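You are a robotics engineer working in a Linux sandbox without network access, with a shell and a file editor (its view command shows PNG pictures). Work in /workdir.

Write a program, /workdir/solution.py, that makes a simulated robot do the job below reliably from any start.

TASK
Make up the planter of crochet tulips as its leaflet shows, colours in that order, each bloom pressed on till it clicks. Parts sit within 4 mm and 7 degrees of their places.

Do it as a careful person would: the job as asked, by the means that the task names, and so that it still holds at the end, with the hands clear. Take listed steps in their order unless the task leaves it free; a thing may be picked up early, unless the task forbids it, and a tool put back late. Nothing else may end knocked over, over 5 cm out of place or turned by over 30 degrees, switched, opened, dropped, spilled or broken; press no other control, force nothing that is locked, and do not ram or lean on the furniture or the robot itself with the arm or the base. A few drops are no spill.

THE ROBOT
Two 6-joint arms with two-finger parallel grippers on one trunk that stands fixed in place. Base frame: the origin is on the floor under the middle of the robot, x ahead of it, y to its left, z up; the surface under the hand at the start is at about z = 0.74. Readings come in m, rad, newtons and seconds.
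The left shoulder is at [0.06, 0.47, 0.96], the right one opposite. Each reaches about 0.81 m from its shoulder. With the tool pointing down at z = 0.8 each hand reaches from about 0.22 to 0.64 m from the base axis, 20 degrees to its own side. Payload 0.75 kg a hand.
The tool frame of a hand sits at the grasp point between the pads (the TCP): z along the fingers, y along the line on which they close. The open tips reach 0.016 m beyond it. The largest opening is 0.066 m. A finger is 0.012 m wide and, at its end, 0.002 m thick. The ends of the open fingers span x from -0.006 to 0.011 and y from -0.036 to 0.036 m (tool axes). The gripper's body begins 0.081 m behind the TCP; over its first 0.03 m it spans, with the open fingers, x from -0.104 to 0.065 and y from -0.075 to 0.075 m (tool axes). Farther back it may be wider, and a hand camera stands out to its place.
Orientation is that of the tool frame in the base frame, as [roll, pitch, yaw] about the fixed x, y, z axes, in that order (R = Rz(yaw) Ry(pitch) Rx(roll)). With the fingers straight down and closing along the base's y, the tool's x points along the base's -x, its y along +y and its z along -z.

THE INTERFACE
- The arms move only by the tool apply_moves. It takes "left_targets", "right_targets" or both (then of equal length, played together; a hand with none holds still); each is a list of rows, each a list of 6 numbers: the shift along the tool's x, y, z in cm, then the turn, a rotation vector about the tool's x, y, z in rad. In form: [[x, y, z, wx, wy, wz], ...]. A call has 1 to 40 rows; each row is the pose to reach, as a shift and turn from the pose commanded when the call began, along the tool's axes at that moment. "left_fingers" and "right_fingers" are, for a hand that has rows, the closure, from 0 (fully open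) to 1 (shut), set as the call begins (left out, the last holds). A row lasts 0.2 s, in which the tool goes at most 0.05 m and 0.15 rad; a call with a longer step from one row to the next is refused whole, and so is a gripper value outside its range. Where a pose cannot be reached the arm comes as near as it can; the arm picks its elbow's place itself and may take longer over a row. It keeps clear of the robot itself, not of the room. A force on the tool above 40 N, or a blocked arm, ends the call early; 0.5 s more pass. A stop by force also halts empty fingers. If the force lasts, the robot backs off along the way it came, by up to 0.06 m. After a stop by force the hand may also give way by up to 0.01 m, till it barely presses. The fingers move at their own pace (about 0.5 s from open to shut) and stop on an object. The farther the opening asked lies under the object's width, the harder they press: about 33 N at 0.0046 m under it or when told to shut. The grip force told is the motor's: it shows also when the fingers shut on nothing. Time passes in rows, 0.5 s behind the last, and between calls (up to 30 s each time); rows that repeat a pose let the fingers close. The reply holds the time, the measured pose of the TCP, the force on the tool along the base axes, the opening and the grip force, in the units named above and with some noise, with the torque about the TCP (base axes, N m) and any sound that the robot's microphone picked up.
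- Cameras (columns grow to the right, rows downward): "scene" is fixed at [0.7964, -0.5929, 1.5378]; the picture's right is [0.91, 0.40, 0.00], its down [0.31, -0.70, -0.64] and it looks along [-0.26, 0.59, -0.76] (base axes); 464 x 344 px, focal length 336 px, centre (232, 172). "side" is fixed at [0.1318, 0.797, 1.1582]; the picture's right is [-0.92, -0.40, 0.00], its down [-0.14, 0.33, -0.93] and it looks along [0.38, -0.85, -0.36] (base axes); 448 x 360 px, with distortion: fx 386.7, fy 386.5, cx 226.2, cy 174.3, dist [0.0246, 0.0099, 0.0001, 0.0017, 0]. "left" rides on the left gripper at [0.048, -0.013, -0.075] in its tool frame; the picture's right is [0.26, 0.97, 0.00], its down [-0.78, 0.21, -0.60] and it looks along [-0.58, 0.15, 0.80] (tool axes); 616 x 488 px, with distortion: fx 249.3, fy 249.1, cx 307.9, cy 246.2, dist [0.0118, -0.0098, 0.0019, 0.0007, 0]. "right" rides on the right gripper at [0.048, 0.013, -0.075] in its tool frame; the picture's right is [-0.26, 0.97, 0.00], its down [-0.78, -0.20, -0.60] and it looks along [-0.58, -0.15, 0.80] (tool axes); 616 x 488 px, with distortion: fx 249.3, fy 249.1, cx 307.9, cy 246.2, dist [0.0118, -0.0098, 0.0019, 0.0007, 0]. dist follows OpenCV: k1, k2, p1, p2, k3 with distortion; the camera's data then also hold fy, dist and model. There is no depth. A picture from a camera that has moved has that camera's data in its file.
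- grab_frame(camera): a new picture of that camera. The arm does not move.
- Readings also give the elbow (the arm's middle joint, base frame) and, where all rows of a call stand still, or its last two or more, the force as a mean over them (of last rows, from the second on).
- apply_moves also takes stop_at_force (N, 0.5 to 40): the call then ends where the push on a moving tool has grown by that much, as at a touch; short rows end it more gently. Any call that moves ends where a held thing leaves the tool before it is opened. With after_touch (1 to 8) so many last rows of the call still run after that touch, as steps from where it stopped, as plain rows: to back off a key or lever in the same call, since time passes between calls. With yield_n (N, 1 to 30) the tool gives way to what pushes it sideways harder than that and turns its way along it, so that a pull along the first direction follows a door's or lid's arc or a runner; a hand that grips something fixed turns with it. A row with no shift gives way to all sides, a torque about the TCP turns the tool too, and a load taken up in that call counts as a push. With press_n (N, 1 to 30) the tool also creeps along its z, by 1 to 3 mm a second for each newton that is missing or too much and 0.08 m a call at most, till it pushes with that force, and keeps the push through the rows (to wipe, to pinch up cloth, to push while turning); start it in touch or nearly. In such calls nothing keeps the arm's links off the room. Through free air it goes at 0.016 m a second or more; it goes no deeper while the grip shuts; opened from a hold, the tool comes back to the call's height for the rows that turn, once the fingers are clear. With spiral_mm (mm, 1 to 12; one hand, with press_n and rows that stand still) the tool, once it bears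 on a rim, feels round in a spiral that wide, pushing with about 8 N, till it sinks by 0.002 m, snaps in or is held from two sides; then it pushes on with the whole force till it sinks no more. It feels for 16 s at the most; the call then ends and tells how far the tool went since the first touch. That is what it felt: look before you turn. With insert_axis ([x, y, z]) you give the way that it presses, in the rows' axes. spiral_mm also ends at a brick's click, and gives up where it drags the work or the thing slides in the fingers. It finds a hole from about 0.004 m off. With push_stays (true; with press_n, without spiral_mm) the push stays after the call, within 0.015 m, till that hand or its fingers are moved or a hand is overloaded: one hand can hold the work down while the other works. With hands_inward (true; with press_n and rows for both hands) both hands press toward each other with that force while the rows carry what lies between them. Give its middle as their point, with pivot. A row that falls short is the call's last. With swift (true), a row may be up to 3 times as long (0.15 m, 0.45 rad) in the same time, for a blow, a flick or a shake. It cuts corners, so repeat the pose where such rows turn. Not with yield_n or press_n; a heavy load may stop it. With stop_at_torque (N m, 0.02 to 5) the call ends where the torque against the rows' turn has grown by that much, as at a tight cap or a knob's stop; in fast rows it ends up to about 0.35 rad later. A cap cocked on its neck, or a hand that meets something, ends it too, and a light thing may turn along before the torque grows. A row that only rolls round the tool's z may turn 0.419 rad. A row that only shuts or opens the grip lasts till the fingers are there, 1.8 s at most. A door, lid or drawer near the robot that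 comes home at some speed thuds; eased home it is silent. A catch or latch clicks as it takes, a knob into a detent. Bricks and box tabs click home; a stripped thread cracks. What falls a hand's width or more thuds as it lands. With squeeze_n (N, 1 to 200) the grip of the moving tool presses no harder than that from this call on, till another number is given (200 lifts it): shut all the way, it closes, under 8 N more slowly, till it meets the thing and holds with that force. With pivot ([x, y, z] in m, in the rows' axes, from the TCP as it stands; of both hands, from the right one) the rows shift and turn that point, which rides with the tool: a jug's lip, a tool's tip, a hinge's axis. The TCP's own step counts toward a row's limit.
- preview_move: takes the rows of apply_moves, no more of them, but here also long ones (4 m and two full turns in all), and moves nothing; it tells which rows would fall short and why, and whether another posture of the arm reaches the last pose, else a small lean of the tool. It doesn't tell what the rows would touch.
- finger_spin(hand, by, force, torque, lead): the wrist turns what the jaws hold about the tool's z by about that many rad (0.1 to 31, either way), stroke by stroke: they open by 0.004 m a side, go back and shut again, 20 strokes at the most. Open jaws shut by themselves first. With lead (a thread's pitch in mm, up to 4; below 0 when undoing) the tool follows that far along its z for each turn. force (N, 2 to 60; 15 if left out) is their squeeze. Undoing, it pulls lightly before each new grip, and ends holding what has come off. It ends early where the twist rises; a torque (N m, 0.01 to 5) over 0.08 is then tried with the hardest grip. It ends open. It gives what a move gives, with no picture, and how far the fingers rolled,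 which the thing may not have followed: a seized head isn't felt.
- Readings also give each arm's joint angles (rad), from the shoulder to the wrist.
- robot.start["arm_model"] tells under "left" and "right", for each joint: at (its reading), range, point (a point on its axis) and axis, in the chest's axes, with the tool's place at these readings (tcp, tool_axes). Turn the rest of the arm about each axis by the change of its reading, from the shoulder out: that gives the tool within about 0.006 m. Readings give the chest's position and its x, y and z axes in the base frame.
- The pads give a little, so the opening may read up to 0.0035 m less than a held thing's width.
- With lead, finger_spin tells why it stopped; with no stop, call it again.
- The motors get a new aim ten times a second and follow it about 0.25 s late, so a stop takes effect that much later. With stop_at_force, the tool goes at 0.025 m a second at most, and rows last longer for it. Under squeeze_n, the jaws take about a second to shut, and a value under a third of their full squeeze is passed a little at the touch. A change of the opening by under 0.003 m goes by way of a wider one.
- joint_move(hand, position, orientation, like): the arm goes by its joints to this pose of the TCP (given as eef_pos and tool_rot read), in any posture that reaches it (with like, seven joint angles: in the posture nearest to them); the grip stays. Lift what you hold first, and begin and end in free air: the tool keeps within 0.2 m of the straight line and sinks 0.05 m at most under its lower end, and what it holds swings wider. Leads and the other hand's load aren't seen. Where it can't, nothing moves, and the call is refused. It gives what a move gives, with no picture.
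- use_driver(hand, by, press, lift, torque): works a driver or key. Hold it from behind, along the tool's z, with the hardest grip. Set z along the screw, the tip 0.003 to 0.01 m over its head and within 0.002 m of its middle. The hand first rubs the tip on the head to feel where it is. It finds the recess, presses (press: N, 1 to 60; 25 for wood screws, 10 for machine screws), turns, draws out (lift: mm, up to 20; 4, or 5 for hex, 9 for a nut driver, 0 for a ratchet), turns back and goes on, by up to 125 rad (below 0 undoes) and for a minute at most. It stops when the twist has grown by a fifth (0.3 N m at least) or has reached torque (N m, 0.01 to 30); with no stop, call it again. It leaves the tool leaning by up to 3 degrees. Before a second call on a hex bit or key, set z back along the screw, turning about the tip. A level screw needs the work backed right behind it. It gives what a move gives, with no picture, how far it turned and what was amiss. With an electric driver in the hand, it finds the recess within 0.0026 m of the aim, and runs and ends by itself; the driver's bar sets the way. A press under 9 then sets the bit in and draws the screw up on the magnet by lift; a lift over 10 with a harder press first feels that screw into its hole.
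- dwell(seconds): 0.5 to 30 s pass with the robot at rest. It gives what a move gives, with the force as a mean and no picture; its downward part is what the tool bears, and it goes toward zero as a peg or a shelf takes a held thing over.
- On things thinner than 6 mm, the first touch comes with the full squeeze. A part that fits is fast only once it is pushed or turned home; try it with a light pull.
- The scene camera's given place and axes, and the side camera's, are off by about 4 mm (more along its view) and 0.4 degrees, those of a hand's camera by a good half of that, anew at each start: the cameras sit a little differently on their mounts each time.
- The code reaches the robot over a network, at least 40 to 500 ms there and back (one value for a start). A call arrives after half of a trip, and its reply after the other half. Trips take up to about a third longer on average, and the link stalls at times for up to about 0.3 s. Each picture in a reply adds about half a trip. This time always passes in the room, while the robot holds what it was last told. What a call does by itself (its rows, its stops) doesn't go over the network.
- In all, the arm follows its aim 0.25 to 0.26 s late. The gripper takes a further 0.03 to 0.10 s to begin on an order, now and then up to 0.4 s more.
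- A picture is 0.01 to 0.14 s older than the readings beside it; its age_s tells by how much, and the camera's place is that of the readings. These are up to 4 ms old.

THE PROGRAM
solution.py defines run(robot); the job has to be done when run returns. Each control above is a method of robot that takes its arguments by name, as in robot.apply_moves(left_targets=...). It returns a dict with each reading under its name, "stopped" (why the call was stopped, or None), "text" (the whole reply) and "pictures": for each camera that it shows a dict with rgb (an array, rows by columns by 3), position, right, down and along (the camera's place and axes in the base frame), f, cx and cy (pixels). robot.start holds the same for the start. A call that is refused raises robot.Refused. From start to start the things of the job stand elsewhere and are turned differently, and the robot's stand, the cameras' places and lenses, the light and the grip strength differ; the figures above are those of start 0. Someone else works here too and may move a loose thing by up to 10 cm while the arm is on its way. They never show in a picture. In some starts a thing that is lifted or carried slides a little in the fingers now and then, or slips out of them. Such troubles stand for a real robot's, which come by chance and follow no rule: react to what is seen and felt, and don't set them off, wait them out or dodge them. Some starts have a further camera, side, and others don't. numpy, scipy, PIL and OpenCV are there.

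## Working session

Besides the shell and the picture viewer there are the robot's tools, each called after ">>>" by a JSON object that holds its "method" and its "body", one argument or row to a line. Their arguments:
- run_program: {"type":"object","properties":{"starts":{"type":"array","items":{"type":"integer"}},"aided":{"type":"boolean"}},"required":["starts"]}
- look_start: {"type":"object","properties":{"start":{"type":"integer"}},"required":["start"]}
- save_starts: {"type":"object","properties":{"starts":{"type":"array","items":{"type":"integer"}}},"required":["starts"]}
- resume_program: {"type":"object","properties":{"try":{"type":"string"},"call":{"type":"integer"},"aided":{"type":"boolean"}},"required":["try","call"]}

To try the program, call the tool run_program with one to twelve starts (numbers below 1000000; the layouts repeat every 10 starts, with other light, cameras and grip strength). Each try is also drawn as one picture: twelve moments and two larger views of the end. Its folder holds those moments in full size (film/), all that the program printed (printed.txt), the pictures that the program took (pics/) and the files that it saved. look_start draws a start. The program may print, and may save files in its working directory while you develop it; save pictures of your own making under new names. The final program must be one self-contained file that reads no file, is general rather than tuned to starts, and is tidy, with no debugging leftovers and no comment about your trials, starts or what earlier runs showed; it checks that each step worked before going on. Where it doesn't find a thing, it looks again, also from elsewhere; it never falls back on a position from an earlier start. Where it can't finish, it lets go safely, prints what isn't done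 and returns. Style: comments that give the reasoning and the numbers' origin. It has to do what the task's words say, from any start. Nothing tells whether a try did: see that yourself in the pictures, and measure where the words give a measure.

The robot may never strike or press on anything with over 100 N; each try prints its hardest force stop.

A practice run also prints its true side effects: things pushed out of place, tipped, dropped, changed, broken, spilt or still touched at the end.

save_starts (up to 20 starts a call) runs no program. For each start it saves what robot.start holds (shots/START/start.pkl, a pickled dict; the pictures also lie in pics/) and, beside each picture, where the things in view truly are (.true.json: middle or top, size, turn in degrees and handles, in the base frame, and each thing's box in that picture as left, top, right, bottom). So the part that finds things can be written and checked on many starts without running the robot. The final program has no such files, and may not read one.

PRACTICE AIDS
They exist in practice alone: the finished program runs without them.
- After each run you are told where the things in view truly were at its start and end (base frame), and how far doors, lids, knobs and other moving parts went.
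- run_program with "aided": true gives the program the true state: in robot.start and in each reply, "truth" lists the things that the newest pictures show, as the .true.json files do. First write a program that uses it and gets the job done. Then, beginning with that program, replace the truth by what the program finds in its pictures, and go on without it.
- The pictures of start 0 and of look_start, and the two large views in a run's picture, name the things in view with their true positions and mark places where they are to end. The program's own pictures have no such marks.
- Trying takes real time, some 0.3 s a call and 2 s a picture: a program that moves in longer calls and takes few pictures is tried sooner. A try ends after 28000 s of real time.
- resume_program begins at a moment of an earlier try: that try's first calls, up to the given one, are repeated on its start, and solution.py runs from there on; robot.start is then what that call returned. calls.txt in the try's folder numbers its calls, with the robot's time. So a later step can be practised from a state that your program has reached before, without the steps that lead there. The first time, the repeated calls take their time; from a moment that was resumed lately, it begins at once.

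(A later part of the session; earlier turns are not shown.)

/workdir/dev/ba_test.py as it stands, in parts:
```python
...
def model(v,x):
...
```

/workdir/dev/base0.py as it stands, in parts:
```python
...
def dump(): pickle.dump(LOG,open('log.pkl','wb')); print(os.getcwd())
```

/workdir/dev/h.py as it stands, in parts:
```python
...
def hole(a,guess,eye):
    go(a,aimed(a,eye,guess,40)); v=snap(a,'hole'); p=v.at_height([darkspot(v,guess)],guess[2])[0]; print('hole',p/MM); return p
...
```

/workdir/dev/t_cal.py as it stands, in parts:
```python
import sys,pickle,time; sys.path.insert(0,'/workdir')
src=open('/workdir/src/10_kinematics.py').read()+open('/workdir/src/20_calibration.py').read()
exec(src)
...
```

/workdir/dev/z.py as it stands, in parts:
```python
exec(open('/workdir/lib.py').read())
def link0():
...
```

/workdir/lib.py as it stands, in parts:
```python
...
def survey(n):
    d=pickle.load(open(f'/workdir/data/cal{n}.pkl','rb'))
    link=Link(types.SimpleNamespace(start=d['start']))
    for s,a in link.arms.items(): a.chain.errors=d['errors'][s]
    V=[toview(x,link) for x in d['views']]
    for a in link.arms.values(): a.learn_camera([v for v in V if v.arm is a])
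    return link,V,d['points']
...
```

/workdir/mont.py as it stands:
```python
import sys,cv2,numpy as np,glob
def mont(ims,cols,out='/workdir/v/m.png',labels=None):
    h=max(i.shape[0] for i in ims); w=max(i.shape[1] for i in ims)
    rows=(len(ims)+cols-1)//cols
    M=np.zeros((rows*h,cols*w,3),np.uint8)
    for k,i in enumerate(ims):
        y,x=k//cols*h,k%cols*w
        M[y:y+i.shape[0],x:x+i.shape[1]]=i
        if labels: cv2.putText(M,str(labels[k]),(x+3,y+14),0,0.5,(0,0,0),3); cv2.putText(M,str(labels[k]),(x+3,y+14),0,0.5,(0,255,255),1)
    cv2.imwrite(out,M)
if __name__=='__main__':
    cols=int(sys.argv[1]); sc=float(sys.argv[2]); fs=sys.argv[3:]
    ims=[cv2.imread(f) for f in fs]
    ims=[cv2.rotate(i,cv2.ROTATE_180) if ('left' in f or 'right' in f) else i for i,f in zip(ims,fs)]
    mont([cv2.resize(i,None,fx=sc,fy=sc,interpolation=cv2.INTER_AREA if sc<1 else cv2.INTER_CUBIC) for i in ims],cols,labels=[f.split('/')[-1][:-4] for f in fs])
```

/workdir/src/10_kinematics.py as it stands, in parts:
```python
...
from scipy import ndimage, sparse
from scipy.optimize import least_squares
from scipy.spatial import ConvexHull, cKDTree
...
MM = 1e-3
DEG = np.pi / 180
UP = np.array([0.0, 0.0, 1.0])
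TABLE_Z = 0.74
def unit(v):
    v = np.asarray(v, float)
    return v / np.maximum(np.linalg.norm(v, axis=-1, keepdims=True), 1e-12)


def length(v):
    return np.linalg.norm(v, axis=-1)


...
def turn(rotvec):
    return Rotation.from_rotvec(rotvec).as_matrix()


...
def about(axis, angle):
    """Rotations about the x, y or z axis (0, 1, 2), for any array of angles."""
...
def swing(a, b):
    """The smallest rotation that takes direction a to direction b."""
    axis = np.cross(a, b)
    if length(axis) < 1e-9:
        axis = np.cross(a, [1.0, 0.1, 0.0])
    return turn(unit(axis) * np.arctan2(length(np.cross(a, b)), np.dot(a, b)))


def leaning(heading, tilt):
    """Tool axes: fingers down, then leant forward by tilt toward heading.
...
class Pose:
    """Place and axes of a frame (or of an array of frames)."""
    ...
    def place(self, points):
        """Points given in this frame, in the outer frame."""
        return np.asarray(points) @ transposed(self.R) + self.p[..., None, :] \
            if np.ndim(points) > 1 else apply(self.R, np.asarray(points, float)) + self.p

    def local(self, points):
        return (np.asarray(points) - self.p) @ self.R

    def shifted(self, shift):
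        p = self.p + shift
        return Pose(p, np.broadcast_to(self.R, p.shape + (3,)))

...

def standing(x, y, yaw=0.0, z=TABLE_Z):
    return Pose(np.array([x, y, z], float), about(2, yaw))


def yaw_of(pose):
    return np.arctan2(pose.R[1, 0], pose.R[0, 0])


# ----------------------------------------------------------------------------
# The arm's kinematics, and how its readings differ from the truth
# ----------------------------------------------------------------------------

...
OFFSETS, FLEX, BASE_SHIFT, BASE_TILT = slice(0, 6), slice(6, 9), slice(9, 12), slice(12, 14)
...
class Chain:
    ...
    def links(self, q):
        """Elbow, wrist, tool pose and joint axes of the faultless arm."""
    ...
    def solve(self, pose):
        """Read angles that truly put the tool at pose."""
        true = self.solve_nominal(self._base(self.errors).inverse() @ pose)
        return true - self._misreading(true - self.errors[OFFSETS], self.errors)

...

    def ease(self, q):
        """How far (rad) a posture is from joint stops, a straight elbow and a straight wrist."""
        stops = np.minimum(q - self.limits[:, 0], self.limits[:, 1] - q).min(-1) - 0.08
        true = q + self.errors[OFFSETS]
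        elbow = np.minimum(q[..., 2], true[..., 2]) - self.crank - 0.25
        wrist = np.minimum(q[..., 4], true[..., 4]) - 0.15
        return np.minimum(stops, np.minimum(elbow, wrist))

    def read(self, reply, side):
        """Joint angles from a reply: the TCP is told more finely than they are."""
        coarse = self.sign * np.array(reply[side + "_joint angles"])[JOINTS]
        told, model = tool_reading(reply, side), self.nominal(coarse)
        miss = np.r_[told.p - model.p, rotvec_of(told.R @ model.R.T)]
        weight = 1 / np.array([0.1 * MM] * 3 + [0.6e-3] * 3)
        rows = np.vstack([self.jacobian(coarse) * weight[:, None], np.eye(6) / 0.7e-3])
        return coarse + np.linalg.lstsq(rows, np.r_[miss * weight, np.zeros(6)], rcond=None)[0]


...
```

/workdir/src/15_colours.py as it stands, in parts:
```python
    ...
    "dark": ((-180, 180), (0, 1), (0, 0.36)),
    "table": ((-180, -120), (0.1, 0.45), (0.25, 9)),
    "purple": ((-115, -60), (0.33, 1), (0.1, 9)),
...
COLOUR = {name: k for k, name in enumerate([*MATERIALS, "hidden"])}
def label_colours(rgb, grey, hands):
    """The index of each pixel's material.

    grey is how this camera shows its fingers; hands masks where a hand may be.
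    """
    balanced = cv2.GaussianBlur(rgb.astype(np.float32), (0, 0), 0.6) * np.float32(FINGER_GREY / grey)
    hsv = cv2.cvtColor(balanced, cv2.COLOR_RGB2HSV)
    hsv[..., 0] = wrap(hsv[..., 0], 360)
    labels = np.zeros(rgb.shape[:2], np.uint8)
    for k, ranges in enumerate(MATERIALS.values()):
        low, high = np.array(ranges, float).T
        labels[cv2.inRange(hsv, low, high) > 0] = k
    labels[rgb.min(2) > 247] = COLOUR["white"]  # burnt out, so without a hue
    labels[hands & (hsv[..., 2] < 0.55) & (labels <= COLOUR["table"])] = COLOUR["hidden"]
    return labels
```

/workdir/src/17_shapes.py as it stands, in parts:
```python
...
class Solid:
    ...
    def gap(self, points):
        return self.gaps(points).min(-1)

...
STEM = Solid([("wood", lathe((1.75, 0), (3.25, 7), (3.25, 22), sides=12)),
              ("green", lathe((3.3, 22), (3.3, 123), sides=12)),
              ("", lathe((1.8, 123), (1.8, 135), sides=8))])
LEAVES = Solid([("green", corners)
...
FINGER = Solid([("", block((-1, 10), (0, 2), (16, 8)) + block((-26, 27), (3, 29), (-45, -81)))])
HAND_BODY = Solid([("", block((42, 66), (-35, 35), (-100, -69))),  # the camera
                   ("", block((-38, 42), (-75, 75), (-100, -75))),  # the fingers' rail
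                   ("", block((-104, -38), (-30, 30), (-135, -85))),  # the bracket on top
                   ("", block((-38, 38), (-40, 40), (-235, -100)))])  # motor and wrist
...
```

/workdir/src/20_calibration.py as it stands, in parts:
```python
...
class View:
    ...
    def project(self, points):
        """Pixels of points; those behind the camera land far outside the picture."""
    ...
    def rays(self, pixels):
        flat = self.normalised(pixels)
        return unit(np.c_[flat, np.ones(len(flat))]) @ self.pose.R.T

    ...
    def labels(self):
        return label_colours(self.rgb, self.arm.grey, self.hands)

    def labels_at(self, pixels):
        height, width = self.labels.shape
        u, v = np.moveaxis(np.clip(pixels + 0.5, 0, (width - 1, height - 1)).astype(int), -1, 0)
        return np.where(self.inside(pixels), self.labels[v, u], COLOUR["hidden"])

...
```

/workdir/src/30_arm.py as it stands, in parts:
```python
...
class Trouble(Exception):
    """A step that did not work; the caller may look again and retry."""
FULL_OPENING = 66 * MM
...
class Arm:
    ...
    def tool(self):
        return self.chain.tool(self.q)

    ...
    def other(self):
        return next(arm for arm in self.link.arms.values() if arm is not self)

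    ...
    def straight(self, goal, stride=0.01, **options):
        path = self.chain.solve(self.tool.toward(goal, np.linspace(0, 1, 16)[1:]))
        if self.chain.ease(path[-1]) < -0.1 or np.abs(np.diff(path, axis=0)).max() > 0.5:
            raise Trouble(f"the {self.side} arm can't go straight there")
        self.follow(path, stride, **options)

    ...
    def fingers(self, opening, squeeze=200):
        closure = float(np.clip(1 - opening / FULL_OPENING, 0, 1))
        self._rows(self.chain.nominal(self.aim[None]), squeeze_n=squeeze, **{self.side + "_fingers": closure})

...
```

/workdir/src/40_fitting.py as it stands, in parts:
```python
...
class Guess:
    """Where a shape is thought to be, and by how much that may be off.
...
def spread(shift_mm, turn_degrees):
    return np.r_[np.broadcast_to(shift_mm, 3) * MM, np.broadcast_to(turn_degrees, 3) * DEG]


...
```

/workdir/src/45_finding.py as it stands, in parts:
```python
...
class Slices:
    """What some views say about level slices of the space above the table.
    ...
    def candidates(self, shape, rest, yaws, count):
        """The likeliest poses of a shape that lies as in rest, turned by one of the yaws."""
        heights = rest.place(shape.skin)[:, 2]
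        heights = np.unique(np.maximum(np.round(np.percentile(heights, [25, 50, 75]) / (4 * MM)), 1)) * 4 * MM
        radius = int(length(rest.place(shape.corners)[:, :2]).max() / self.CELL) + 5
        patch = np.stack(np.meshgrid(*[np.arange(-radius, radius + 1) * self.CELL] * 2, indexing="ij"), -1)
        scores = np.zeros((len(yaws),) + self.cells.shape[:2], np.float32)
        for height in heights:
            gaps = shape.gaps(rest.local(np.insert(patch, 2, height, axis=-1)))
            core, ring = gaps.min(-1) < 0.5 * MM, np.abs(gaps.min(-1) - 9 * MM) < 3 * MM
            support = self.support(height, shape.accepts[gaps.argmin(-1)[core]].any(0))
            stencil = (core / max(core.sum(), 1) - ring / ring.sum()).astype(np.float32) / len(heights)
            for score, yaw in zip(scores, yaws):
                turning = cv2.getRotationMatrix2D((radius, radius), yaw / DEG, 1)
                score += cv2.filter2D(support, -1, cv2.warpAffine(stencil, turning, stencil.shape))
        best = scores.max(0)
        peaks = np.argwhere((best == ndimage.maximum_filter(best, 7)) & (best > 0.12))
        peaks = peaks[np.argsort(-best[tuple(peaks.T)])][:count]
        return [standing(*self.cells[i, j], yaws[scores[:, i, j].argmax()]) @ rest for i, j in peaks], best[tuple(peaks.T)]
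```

```bash
cd /workdir && python3 - <<'EOF'
s=open('src/10_kinematics.py').read()
s=s.replace("from scipy.optimize import least_squares","from scipy.optimize import least_squares, linear_sum_assignment")
a=s.index('    def ease(self, q):'); b=s.index('    def read(self')
s=s[:a]+'''    def _leeway(self, q):
        """How far (rad) a posture is from the joint stops, a straight elbow and a straight wrist."""
        least = np.minimum(q, q + self.errors[OFFSETS])
        stops = np.minimum(q - self.limits[:, 0], self.limits[:, 1] - q).min(-1)
        return np.stack([stops, least[..., 2] - self.crank, least[..., 4]], axis=-1)

    def possible(self, q):
        return (self._leeway(q) > [0.02, 0.25, 0.1]).all(-1)

    def strain(self, q):
        """0 for an easy posture, 1 at the edge of those to plan with, inf beyond it.

        Near a straight elbow friction reads as a large force and stops the arm;
        near a straight wrist the forearm and the hand spin against each other.
        """
        edge, easy = np.array([0.12, 0.45, 0.25]), np.array([0.45, 1.0, 0.6])
        short = np.maximum(easy - self._leeway(q), 0) / (easy - edge)
        return np.where(short.max(-1) > 1, np.inf, (short ** 2).sum(-1))

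'''+s[b:]
s=s.replace('''def standing(x, y, yaw=0.0, z=TABLE_Z):
    return Pose(np.array([x, y, z], float), about(2, yaw))
''','''def standing(x, y, yaw=0.0, z=TABLE_Z):
    x, y, yaw, z = np.broadcast_arrays(x, y, yaw, z)
    return Pose(np.stack([x, y, z], -1).astype(float), about(2, yaw))


def stacked(poses, axis=0):
    return Pose(np.stack([pose.p for pose in poses], axis), np.stack([pose.R for pose in poses], axis))
''')
s=s.replace('''def yaw_of(pose):
    return np.arctan2(pose.R[1, 0], pose.R[0, 0])
''','''def yaw_of(pose):
    return np.arctan2(pose.R[..., 1, 0], pose.R[..., 0, 0])


def angle_between(a, b):
    return np.arctan2(length(np.cross(a, b)), (a * b).sum(-1))
''')
s=s.replace('''    return turn(unit(axis) * np.arctan2(length(np.cross(a, b)), np.dot(a, b)))''','''    return turn(unit(axis) * angle_between(a, b))''')
open('src/10_kinematics.py','w').write(s)
s=open('src/30_arm.py').read()
s=s.replace("if self.chain.ease(path[-1]) < -0.1 or","if not self.chain.possible(path).all() or")
open('src/30_arm.py','w').write(s)
EOF
cat > src/42_kinds.py <<'EOF'


# ----------------------------------------------------------------------------
# The kinds of parts: how they may lie, be held and be fitted
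# ----------------------------------------------------------------------------

PINCH = np.array([2, 0, 7]) * MM  # the middle of the fingers' pads, in the tool frame
UPRIGHT = standing(0, 0, z=0)


def hold(height_mm, tilt_degrees, heading_degrees=0, along_mm=0):
    """The tool's pose in a part's frame, pinching it at this height."""
    R = leaning(heading_degrees * DEG, tilt_degrees * DEG)
    return Pose(np.array([along_mm, 0, height_mm]) * MM - R @ PINCH, R)


@dataclass(eq=False)
class Kind:
    name: str
    shape: Solid
    turns: int  # in how many turns about its z it looks the same (24 stands for round)
    rests: list  # its poses on the table, the usual one first
    width: float = 0.0  # what the opening reads when it is held
    holds: list = ()  # (tool pose in the part's frame, how much less it is liked)
    seat: float = 0.0  # height of its foot over the origin of what takes it
    depth: float = 0.0  # how far it slides from the first touch to the seat
    force: float = 0.0  # the push (N) that seats it

    @property
    def round(self):
        return self.turns > 2

    def turned(self, pose):
        """All poses in which the part looks as it does in pose; for a lying one, the first has y level."""
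        up = pose.R[..., 2, :]
        first = np.arctan2(up[..., 1], up[..., 0]) * self.round * (np.abs(up[..., 2]) < 0.9)
        angles = first[..., None] + 2 * np.pi * np.arange(self.turns) / self.turns
        return Pose(pose.p[..., None, :], pose.R[..., None, :, :]) @ standing(0, 0, angles, 0)

    def like(self, pose, model):
        """The pose that looks like pose and is nearest to model."""
        if self.round:
            return Pose(pose.p, swing(model.R[:, 2], pose.R[:, 2]) @ model.R)
        poses = self.turned(pose)
        return poses[np.argmax(poses.R[:, :, 0] @ model.R[:, 0])]


# Seats and depths: the planter's floor is 8 mm thick and its rim 46 mm high; the
# pad's holes are 36.5 mm deep; a stem is 135 mm long, the last 12 mm being its pin.
# The pad is pinched by its top 13 mm, which stay above the rim. The fingers must
# lean by 40 degrees or more to keep the hand off a stem that rises above them.
PLANTER_KIND = Kind("planter", PLANTER, 2, [UPRIGHT])
RACK_KIND = Kind("rack", RACK, 2, [UPRIGHT])
PAD_KIND = Kind("pad", PAD, 2, [UPRIGHT], 57.8 * MM,
                [(hold(height, tilt, 0, along), (along / 60) ** 2) for along in (20, 0, -20, -40, -60, -80)
                 for height, tilt in ((49.5, 10), (50.5, 25), (51, 36), (51, 45))], 8 * MM, 38 * MM, 6)
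STEM_KIND = Kind("stem", STEM, 24, [UPRIGHT.shifted(6 * MM * UP)], 5.6 * MM,
                 [(hold(height, tilt), (height - 54) / 50) for height in (54, 70) for tilt in (38, 46, 54, 62)],
                 -36.5 * MM, 36.5 * MM, 5)
LEAVES_KIND = Kind("leaf pair", LEAVES, 2, [UPRIGHT], 17.5 * MM,
                   [(hold(14, tilt, 90), 0) for tilt in (10, 25, 38, 43, 48, 53)], 36.5 * MM, 98.5 * MM, 4)
TOADSTOOL_KIND = Kind("toadstool", TOADSTOOL, 24, [UPRIGHT], 32.5 * MM,
                      [(hold(44, tilt), abs(tilt - 45) / 100) for tilt in (10, 25, 35, 45, 55, 65)],
                      -20 * MM, 20 * MM, 5)
BLOOM_KINDS = {colour: Kind(colour + " bloom", shape, 24, [UPRIGHT], 33 * MM,
                            [(hold(24, tilt), abs(tilt - 35) / 100) for tilt in (10, 25, 35, 45, 52, 58)],
                            123 * MM, 12 * MM, 14) for colour, shape in BLOOMS.items()}


@dataclass(eq=False)
class Part:
    kind: Kind
    pose: Pose = None  # None while it is lost
    fitted: bool = False

    @property
    def skin(self):
        return self.pose.place(self.kind.shape.skin)
EOF
cat >> src/45_finding.py <<'EOF'

    def find(self, kind, count, rests, taken=()):
        """Up to count fitted guesses of a kind, the best first, apart from the parts in taken."""
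        guesses = []
        for rest in rests:
            upright = abs(rest.R[2, 2]) > 0.99
            period = 2 * np.pi / (kind.turns if upright else 1)
            yaws = [0] if upright and kind.round else np.arange(0, period, 7 * MM / length(kind.shape.corners[:, :2]).max())
            for pose in self.candidates(kind.shape, rest, yaws, count + len(taken) + 2):
                lean = 4 if kind is STEM_KIND or not upright else 0.5  # stems stand loose in their rack
                guesses.append(Guess(kind.shape, pose, spread((8, 8, 5), (lean, lean, 10))))
                fit(guesses[-1:], self.views)
        found, others = [], [(part.kind.shape, part.pose) for part in taken]
        for guess in sorted(guesses, key=lambda guess: -guess.agreement):
            skin = guess.pose.place(kind.shape.skin)
            shared = max([np.mean(shape.gap(pose.local(skin)) < 3 * MM) for shape, pose in others], default=0)
            if guess.agreement > 0.35 and shared < 0.3 and len(found) < count:
                found.append(guess)
                others.append((kind.shape, guess.pose))
        return found


def read_leaflet(views):
    """The blooms' colours from left to right, or None if the leaflet is not seen well.

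    Its panel "from above" shows the planter as a dark bar with a disc over each hole.
    """
    names = list(BLOOMS)
    corners = np.float32([(1, 1), (1, -1), (-1, -1), (-1, 1)]) * PLANTER.corners.max(0)[:2].astype(np.float32)
    dots = np.array(list(itertools.product((-5, 0, 5), repeat=2))) * MM
    votes = np.zeros((6, len(names)))
    for view in views:
        ink = ~np.isin(view.labels, [COLOUR[name] for name in ("white", "table", "hidden")])
        ink = cv2.morphologyEx(ink.astype(np.uint8), cv2.MORPH_CLOSE, np.ones((3, 3)))
        for contour in cv2.findContours(ink, cv2.RETR_LIST, cv2.CHAIN_APPROX_NONE)[0]:
            hull = cv2.convexHull(contour)
            quad = cv2.approxPolyDP(hull, 0.025 * cv2.arcLength(hull, True), True)[:, 0].astype(np.float32)
            if len(quad) != 4 or cv2.contourArea(contour) < max(300, 0.8 * cv2.contourArea(hull)):
                continue
            # Begin with the short side that is farther to the left, and go round clockwise.
            sides, middles = length(np.roll(quad, -1, axis=0) - quad), view.rays((np.roll(quad, -1, axis=0) + quad) / 2)
            quad = np.roll(quad, -max(np.argsort(sides)[:2], key=lambda k: np.arctan2(*middles[k, 1::-1])), axis=0)
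            discs = cv2.perspectiveTransform(HOLES[:, None, :2] + dots, cv2.getPerspectiveTransform(corners, quad))
            shares = (view.labels_at(discs)[..., None] == [COLOUR[name] for name in names]).mean(1)
            if shares[5, names.index("red")] > 0.3 and (shares[:5].max(0) > 0.3).sum() >= 4:
                votes += shares
    slots, colours = linear_sum_assignment(votes[:5], maximize=True)
    return [names[k] for k in colours] if (votes[slots, colours] > 0.6).sum() >= 4 else None


class Clutter:
    """Everything else on the table: a block of space, from which each view carves what it sees through."""
    CELL = 10 * MM

    def __init__(self):
        self.cells = np.moveaxis(np.mgrid[0.1:0.92:self.CELL, -0.78:0.8:self.CELL,
                                          TABLE_Z + self.CELL / 2:TABLE_Z + 0.15:self.CELL], 0, -1)
        self.filled = np.ones(self.cells.shape[:3], bool)

    def carve(self, view):
        pixels = view.project(self.cells[self.filled])[:, None] + [(1, 1), (1, -1), (-1, 1), (-1, -1)]
        self.filled[self.filled] = (view.labels_at(pixels) != COLOUR["table"]).any(1)
        self.filled = np.logical_and.accumulate(self.filled, axis=2)  # nothing floats

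    def forget(self, part):
        """A part that is known by its shape is no clutter, nor is the table that it hides."""
        below = cKDTree(part.skin[:, :2]).query(self.cells[:, :, 0, :2], distance_upper_bound=15 * MM)[0]
        self.filled[np.isfinite(below)] = False

    @property
    def skin(self):
        return self.cells[self.filled & ~ndimage.binary_erosion(self.filled)]
EOF
sed -i 's/ for i, j in peaks\], best\[tuple(peaks.T)\]/ for i, j in peaks]/' src/45_finding.py
cat > /tmp/d2.py <<'EOF'
exec(open('/workdir/lib.py').read())
for n in map(int,sys.argv[1:]):
    link,V,P=survey(n); S=Slices(V); t0=time.time(); parts=[]; out=[]
    for kind,c in [(PLANTER_KIND,1),(PAD_KIND,1),(RACK_KIND,1),(STEM_KIND,5),(LEAVES_KIND,5)]+[(k,1) for k in BLOOM_KINDS.values()]+[(TOADSTOOL_KIND,1)]:
        G=S.find(kind,c+1,kind.rests[:1]); parts+=[Part(kind,g.pose) for g in G[:c]]
        out.append(kind.name[:3]+' '+','.join('%d'%(100*g.agreement) for g in G))
    feet=np.array([p.pose.p-p.kind.rests[0].p for p in parts]); A=np.c_[feet[:,:2]-[.5,0],np.ones(len(feet))]
    co=np.linalg.lstsq(A,feet[:,2]-TABLE_Z,rcond=None)[0]; r=(feet[:,2]-TABLE_Z-A@co)/MM
    print(n,' | '.join(out),read_leaflet(V)==list(BLOOMS),round(time.time()-t0)); print('   plane',co*1e3,r.round(1))
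    C=Clutter()
    for p in parts: p.pose=p.pose.shifted(-UP*(np.r_[p.pose.p[:2]-[.5,0],1]@co))
    R=swing(unit([-co[0],-co[1],1]),UP); An=Pose(np.array([.5,0,TABLE_Z])-R@[.5,0,TABLE_Z+co[2]],R)
    for v in V: v.hands; v.pose=An@v.pose; C.carve(v)
    for p in parts: C.forget(p)
    im=cv2.resize(cv2.applyColorMap((C.filled.sum(2)*17).astype(np.uint8),cv2.COLORMAP_JET),None,fx=4,fy=4,interpolation=0)
    for p in parts:
        for x,y in ((p.skin[::3,:2]-[.095,-.785])*400).astype(int): im[min(x,im.shape[0]-1),y]=255
    cv2.imwrite(f'/tmp/cl{n}.png',im[::-1,::-1])
    pickle.dump(dict(parts=[(p.kind.name,p.pose.p,p.pose.R) for p in parts],filled=C.filled,anchor=(An.p,An.R)),open(f'data/world{n}.pkl','wb'))
EOF
export OMP_NUM_THREADS=1 OPENBLAS_NUM_THREADS=1; python3 /tmp/d2.py 1 2 3 4 5 6 >/tmp/a.txt & python3 /tmp/d2.py 7 8 9 10 12 17 > /tmp/b.txt; wait; cat /tmp/a.txt /tmp/b.txt; python3 mont.py 3 1 /tmp/cl{1,2,3,4,5,6,7,8,9,10,12,17}.png
```

```text
1 pla 86 | pad 79 | rac 78,42 | ste 52,51,45,44,44 | lea 92,88,77,71,55 | red 80 | yel 78 | pur 76 | whi 59 | pin 77 | toa 62,47 True 12
   plane [-9.26  0.93 -2.43] [-0.4 -1.3 -0.8 -1.  -1.1 -1.6 -1.5 -0.8  1.2  1.8  2.2  1.   0.2  0.3 -0.9 -0.4  1.6  0.1  1.4]
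2 pla 75 | pad 87 | rac 74,43 | ste 51,48,46,46,45 | lea 93,87,81,80,73 | red 77 | yel 78 | pur 78 | whi 66 | pin 71 | toa 67,49 True 12
   plane [-4.48 -1.37 -3.54] [-1.1 -0.7 -0.4 -2.1 -1.8 -1.4 -2.1 -1.8  2.9  1.4  1.   1.6  1.5 -0.2 -0.6  0.1  1.2  0.7  1.8]
3 pla 90 | pad 89 | rac 77 | ste 48,48,48,47,45 | lea 80,79,75,68,55 | red 78 | yel 78 | pur 80 | whi 60 | pin 78 | toa 57,48 True 12
   plane [-2.52 -6.   -2.39] [-0.5  0.   0.1 -1.2 -1.5 -1.2 -1.6 -1.7  0.7  0.8  0.9  1.5  0.3  0.5 -0.4  0.4  0.3  0.3  2.3]
4 pla 93 | pad 89 | rac 78,39 | ste 47,46,42,42,40 | lea 90,90,60,55,53 | red 78 | yel 78 | pur 78 | whi 70 | pin 77 | toa 63,45 True 12
   plane [-5.89  1.42 -1.91] [-0.1 -1.1  0.1 -1.5 -1.4 -1.5 -1.4 -2.   1.1  1.9  1.6  1.7  0.5  0.3 -0.8 -0.4  1.7 -0.2  1.6]
5 pla 88 | pad 85 | rac 77,39 | ste 59,58,57,54,53 | lea 84,82,79,77,74 | red 83 | yel 73 | pur 78 | whi 67 | pin 77 | toa 59,51 True 13
   plane [-3.28  1.49  0.19] [ 0.4 -0.8 -0.4 -2.  -2.  -2.1 -1.6 -2.2  1.7  2.   1.7  1.1  0.8  0.  -0.9  1.1  0.9 -0.   2.2]
6 pla 88 | pad 85 | rac 88,41 | ste 57,52,47,46,46 | lea 92,90,82,82,73 | red 87 | yel 80 | pur 79 | whi 63 | pin 77 | toa 63,54 True 13
   plane [-1.05 -2.61  0.96] [ 0.2  0.1 -0.1 -2.4 -2.3 -2.  -3.1 -1.3  1.3  1.6  1.7  2.1  1.6  0.1 -0.9 -0.8  2.1 -0.4  2.5]
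7 pla 89 | pad 87 | rac 86,45 | ste 50,49,47,46,45 | lea 93,87,83,68,51 | red 81 | yel 80 | pur 64 | whi 67 | pin 76 | toa 59,48 True 12
   plane [-6.09  0.46 -1.34] [-0.2 -0.7 -0.7 -2.1 -1.4 -2.2 -2.6 -2.2  0.8  1.6  1.7  2.4  1.2  0.2 -0.5  1.1  0.9  1.1  1.6]
8 pla 80 | pad 75 | rac 84,44 | ste 52,52,52,51,47 | lea 86,85,83,69,61 | red 79 | yel 79 | pur 77 | whi 67 | pin 73 | toa 58,45 True 12
   plane [-3.94  0.13 -0.85] [-1.1 -0.2  0.1 -1.6 -1.6 -1.8 -1.7 -3.1  0.9  2.1  1.4  1.7  1.4  0.4 -0.5  0.7  0.6  0.1  2.3]
9 pla 91 | pad 77 | rac 75,43 | ste 54,50,50,48,45 | lea 90,87,73,69,65 | red 80 | yel 80 | pur 71 | whi 63 | pin 79 | toa 69,45 True 12
   plane [-4.    1.86 -1.8 ] [-0.4 -0.5 -0.7 -1.5 -2.  -1.6 -1.9 -1.8  2.   1.1  1.2  1.2  1.4  0.2  0.3  0.1  0.6  0.4  2. ]
10 pla 88 | pad 78 | rac 75,45 | ste 51,51,51,49,48 | lea 94,88,73,71,68 | red 79 | yel 77 | pur 78 | whi 67 | pin 75 | toa 67,45 True 12
   plane [-4.03  1.05 -0.72] [ 0.3 -0.2 -0.5 -2.1 -1.2 -1.4 -1.2 -2.2  0.8  1.4  1.   1.7  0.9  0.7 -0.3  0.6 -0.   0.6  1.3]
12 pla 62 | pad 87 | rac 69,44 | ste 52,50,49,48,48 | lea 90,87,83,81,74 | red 77 | yel 78 | pur 78 | whi 60 | pin 72 | toa 65,48 True 12
   plane [-2.77 -0.17 -3.93] [-0.7  0.2 -0.8 -2.2 -2.  -1.7 -1.2 -1.2  2.8  1.2  0.6  1.4  1.4  0.  -0.1  0.4 -0.2  0.6  1.7]
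17 pla 90 | pad 86 | rac 84,46 | ste 50,49,48,47,46 | lea 91,90,83,67,52 | red 80 | yel 78 | pur 64 | whi 65 | pin 75 | toa 55,49 True 13
   plane [-5.69 -0.38 -1.5 ] [ 0.2 -0.2  0.1 -1.8 -2.4 -2.7 -3.1 -3.6  1.3  1.3  1.9  3.   1.3 -0.  -0.3  1.4  0.3  1.2  2. ]
```

View /workdir/v/m.png

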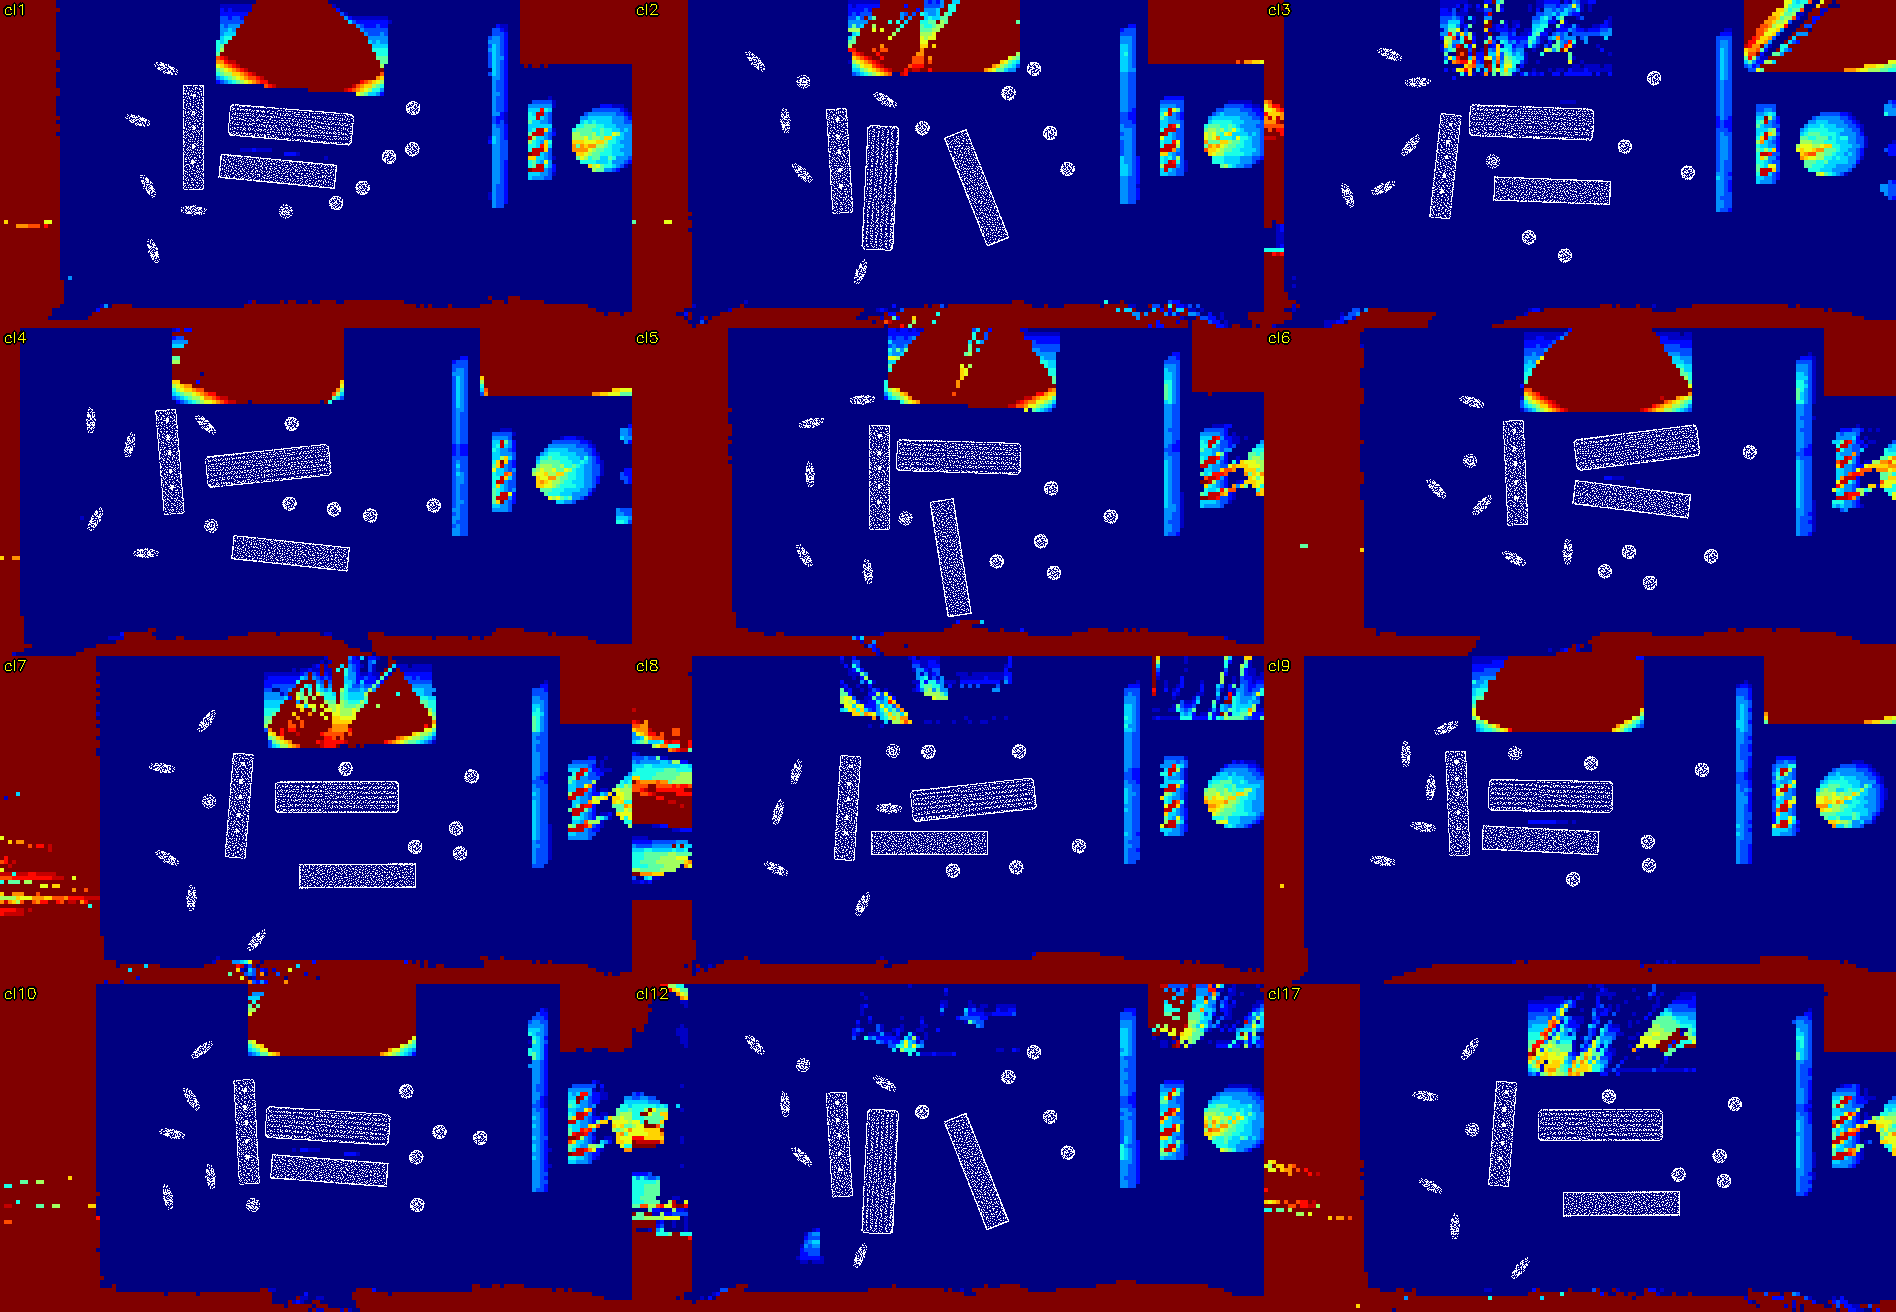

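```bash
cd /workdir && python3 - <<'EOF'
s=open('src/15_colours.py').read()
s=s.replace('''    labels[rgb.min(2) > 247] = COLOUR["white"]  # burnt out, so without a hue
''','''    # Where red is burnt out, white paper takes on the table's hue.
    burnt = cv2.dilate(cv2.blur(rgb[..., 0], (3, 3)), np.ones((7, 7))) > 244
    labels[burnt & (labels == COLOUR["table"])] = COLOUR["white"]
''').replace('(0.1, 0.45), (0.25, 9)','(0.1, 0.45), (0.3, 9)')
open('src/15_colours.py','w').write(s)
s=open('src/17_shapes.py').read()
s=s.replace('(3.3, 123)','(3.3, 121.5)').replace('(1.8, 123)','(1.8, 121.5)')
open('src/17_shapes.py','w').write(s)
s=open('src/45_finding.py').read()
s=s.replace('''        self.filled = np.ones(self.cells.shape[:3], bool)

    def carve(self, view):
        pixels = view.project(self.cells[self.filled])[:, None] + [(1, 1), (1, -1), (-1, 1), (-1, -1)]
        self.filled[self.filled] = (view.labels_at(pixels) != COLOUR["table"]).any(1)
        self.filled = np.logical_and.accumulate(self.filled, axis=2)  # nothing floats
''','''        self.seen_through = np.zeros(self.cells.shape[:3], int)

    @property
    def filled(self):
        """One view may err, two don't; and nothing floats."""
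        return np.logical_and.accumulate(self.seen_through < 2, axis=2)

    def carve(self, view):
        filled = self.filled
        pixels = view.project(self.cells[filled])[:, None] + [(0, 0), (2, 0), (-2, 0), (0, 2), (0, -2)]
        self.seen_through[filled] += (view.labels_at(pixels) == COLOUR["table"]).all(1)
''').replace("self.filled[np.isfinite(below)] = False","self.seen_through[np.isfinite(below)] = 2")
open('src/45_finding.py','w').write(s)
EOF
cat > src/50_planning.py <<'EOF'


# ----------------------------------------------------------------------------
# Planning: room for the hand, routes, holds and places to watch from
# ----------------------------------------------------------------------------

PLENTY = 40 * MM  # larger gaps are not told apart
LEAST_ROOM = 1.5 * MM  # at a slow, measured pose
TRAVEL_ROOM = 20 * MM  # on the move, where the arm trails and cuts corners
LINK_RADIUS = 40 * MM
BETWEEN_ARMS = 15 * MM  # extra, since the robot's own guard bends the moves before they touch


def link_axes(arm, q):
    """Points along the upper arm and the forearm."""
    elbow, wrist = arm.chain.links(q)[:2]
    share = np.linspace(0, 1, 9)[:, None]
    return np.concatenate([elbow[..., None, :] + share * (end - elbow)[..., None, :]
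                           for end in (arm.chain.shoulder, wrist)], axis=-2)


def arm_skin(arm, q, opening):
    """Points on the surface of an arm and its hand."""
    finger = FINGER.skin[::3] + [0, opening / 2, 0]
    hand = np.vstack([finger, finger * [1, -1, 1], HAND_BODY.skin[::12]])
    ball = LINK_RADIUS * unit([way for way in itertools.product((-1, 0, 1), repeat=3) if any(way)])
    return np.vstack([arm.chain.tool(q).place(hand), (link_axes(arm, q)[:, None] + ball).reshape(-1, 3)])


class Space:
    """The things that one arm has to keep clear of: the table, points on things and on the other arm."""

    def __init__(self, arm, things, other_arm=np.zeros((0, 3))):
        self.arm = arm
        self.points = np.vstack([things, other_arm])
        self.extra = np.r_[np.zeros(len(things)), np.full(len(other_arm), BETWEEN_ARMS)]
        self.tree = cKDTree(self.points)

    def room(self, q, opening, load=None):
        """The smallest gap in each posture; load holds points of a held part, in the tool frame."""
        tools = self.arm.chain.tool(q)
        finger = FINGER.corners + [0, opening / 2, 0]
        corners = np.vstack([finger, finger * [1, -1, 1], HAND_BODY.corners])
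        room = np.minimum(tools.place(corners)[..., 2].min(-1) - TABLE_Z, PLENTY)
        room = np.minimum(room, self._gaps(link_axes(self.arm, q), LINK_RADIUS))
        if load is not None:
            carried = tools.place(load)
            room = np.min([room, self._gaps(carried, 2 * MM), carried[..., 2].min(-1) - TABLE_Z], axis=0)
        low, high = corners.min(0) - PLENTY, corners.max(0) + PLENTY
        middles = tools.place((low + high) / 2)
        for k in np.flatnonzero(room > 0):
            near = np.flatnonzero(((self.points - middles[k]) ** 2).sum(1) < length(high - low) ** 2 / 4)
            local = tools[k].local(self.points[near])
            within = ((local > low) & (local < high)).all(1)
            local, extra = local[within], self.extra[near[within]]
            local[:, 1] = np.abs(local[:, 1])
            gaps = np.minimum(HAND_BODY.gap(local), FINGER.gap(local - [0, opening / 2, 0]))
            room[k] = (gaps - extra).min(initial=room[k])
        return room

    def _gaps(self, centres, radius):
        gaps, nearest = self.tree.query(centres, distance_upper_bound=PLENTY + BETWEEN_ARMS + radius)
        return (gaps - radius - np.r_[self.extra, 0][nearest]).min(-1)

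    def route(self, start, goal, opening, load=None):
        """Postures from start to goal: the shortest free way over a few points between them.

        The ends may be tight; the room asked for grows with the distance from them.
        """
        chain, ends = self.arm.chain, np.array([start, goal])
        tools, end_room = chain.tool(ends), self.room(ends, opening, load)
        vias = [chain.solve(tools.shifted(UP * up * MM - tools.R[..., 2] * back * MM))
                for up, back in ((0, 50), (40, 0), (50, 50), (100, 20), (60, 120), (170, 60))]
        random = np.random.default_rng(0)
        mixes = random.dirichlet([1] * 3, 30) @ np.vstack([vias[-1], self.arm.parked]) + random.normal(0, 0.15, (30, 6))
        nodes = np.vstack(vias + [self.arm.parked, mixes])
        nodes = np.vstack([ends, nodes[chain.possible(nodes)]])
        sweep = length((nodes[:, None] - nodes) * [0.5, 0.5, 0.4, 0.15, 0.2, 0.1])  # about what the hand moves
        cost, free = sweep + 0.03, set()

        def leg(i, j):
            return np.linspace(nodes[i], nodes[j], int(sweep[i, j] / (12 * MM)) + 3)

        def blocked(i, j):
            way = length(chain.tool(leg(i, j)).p[:, None] - tools.p)
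            need = np.minimum((end_room - 2 * MM + 0.2 * way).min(1), TRAVEL_ROOM)
            return (self.room(leg(i, j), opening, load) < need).any()

        while True:
            before = sparse.csgraph.dijkstra(cost, indices=0, return_predecessors=True)[1]
            if before[1] < 0:
                raise Trouble(f"there is no free way for the {self.arm.side} arm")
            way = [1]
            while way[0]:
                way.insert(0, before[way[0]])
            for i, j in zip(way, way[1:]):
                if (i, j) not in free and blocked(i, j):
                    cost[i, j] = cost[j, i] = np.inf
                    break
                free.add((i, j))
            else:
                return np.vstack([leg(i, j)[1:] for i, j in zip(way, way[1:])])


APPROACH = 45 * MM  # the open hand comes and goes this far along its fingers
HOVER = 14 * MM  # a held part is measured this far above the place where it enters


def open_for(kind):
    return min(kind.width + 16 * MM, FULL_OPENING)


def release_for(kind):
    return min(kind.width + 8 * MM, FULL_OPENING)


@dataclass
class Stop:
    """A place where an arm takes or leaves a part: straight up or down by rise, the open hand along its fingers."""
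    arm: "Arm"
    kind: Kind
    tools: Pose  # an array of choices for the tool's pose with the part at its place
    rise: float
    opening: float

    def postures(self):
        back = self.tools.R[..., 2] * APPROACH
        shifts = [0 * back, -back / 3, -back, UP * self.rise / 3, UP * self.rise * 2 / 3, UP * self.rise]
        return self.arm.chain.solve(stacked([self.tools.shifted(shift) for shift in shifts], self.tools.p.ndim - 1))

    def strain(self):
        q = self.postures()
        # Where the wrist would spin on so short a way, it is nearly straight in between.
        smooth = np.abs(q - q[..., :1, :]).max((-1, -2)) < 1.2
        strain = self.arm.chain.strain(q)
        return np.where(smooth, (strain[..., 0] + strain.max(-1)) / 2, np.inf)

    def crowding(self, space, index):
        """0 with room to spare, 3 with next to none, inf with too little."""
        q = self.postures()[index]
        room = min(space.room(q[:3], self.opening).min(), space.room(q[3:], self.kind.width).min())
        return np.inf if room < LEAST_ROOM else 3 * max(1 - room / (14 * MM), 0) ** 2
EOF
export OMP_NUM_THREADS=1 OPENBLAS_NUM_THREADS=1; sed -i "s/filled=C.filled/seen=C.seen_through/; s/S.find(kind,c+1,kind.rests\[:1\])/S.find(kind,c+1,kind.rests[:1],parts)/" /tmp/d2.py; cp /tmp/d2.py dev/mkworld.py; python3 /tmp/d2.py 1 2 3 4 5 6 >/tmp/a.txt & python3 /tmp/d2.py 7 8 9 10 12 17 > /tmp/b.txt; wait; grep -h pla\  /tmp/a.txt /tmp/b.txt | cut -c1-190; python3 mont.py 3 .6 /tmp/cl{1,2,3,4,5,6,7,8,9,10,12,17}.png
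```

```text
1 pla 86 | pad 79 | rac 78,46 | ste 53,51,45,45,45 | lea 92,88,77,71,55 | red 80 | yel 78 | pur 76 | whi 59 | pin 77 | toa 62 True 19
2 pla 75 | pad 81 | rac 74,43 | ste 51,50,46,46,46 | lea 93,87,81,80,73 | red 77 | yel 78 | pur 78 | whi 66 | pin 71 | toa 67 True 19
3 pla 90 | pad 87 | rac 77,41 | ste 49,48,48,48,46 | lea 80,79,75,68,55 | red 78 | yel 78 | pur 80 | whi 60 | pin 78 | toa 57 True 19
4 pla 93 | pad 86 | rac 78,40 | ste 48,47,43,42,40 | lea 90,90,60,55,53 | red 78 | yel 78 | pur 78 | whi 70 | pin 77 | toa 63 True 16
5 pla 88 | pad 82 | rac 76,38 | ste 60,59,57,55,54 | lea 84,82,79,77,74 | red 83 | yel 73 | pur 78 | whi 67 | pin 77 | toa 59 True 18
6 pla 88 | pad 85 | rac 88,39 | ste 56,53,48,47,46 | lea 92,90,82,82,73 | red 87 | yel 80 | pur 79 | whi 63 | pin 77 | toa 63 True 17
7 pla 89 | pad 83 | rac 86,39 | ste 51,50,48,46,46 | lea 93,87,83,68,51 | red 81 | yel 80 | pur 64 | whi 67 | pin 76 | toa 59 True 20
8 pla 80 | pad 74 | rac 84,44 | ste 53,52,52,52,48 | lea 86,85,83,69,61 | red 79 | yel 79 | pur 77 | whi 67 | pin 73 | toa 58 True 19
9 pla 91 | pad 77 | rac 75,44 | ste 55,50,50,50,46 | lea 90,87,73,69,65 | red 80 | yel 80 | pur 71 | whi 63 | pin 79 | toa 69 True 19
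10 pla 88 | pad 78 | rac 75,45 | ste 53,52,51,50,49 | lea 94,88,73,71,68 | red 79 | yel 77 | pur 78 | whi 67 | pin 75 | toa 67 True 16
12 pla 62 | pad 79 | rac 61,45 | ste 53,51,50,48,48 | lea 90,87,83,81,74 | red 77 | yel 78 | pur 78 | whi 62 | pin 72 | toa 65 True 17
17 pla 90 | pad 83 | rac 84,46 | ste 50,50,48,48,48 | lea 91,90,83,67,52 | red 80 | yel 78 | pur 64 | whi 65 | pin 75 | toa 55 True 18
```

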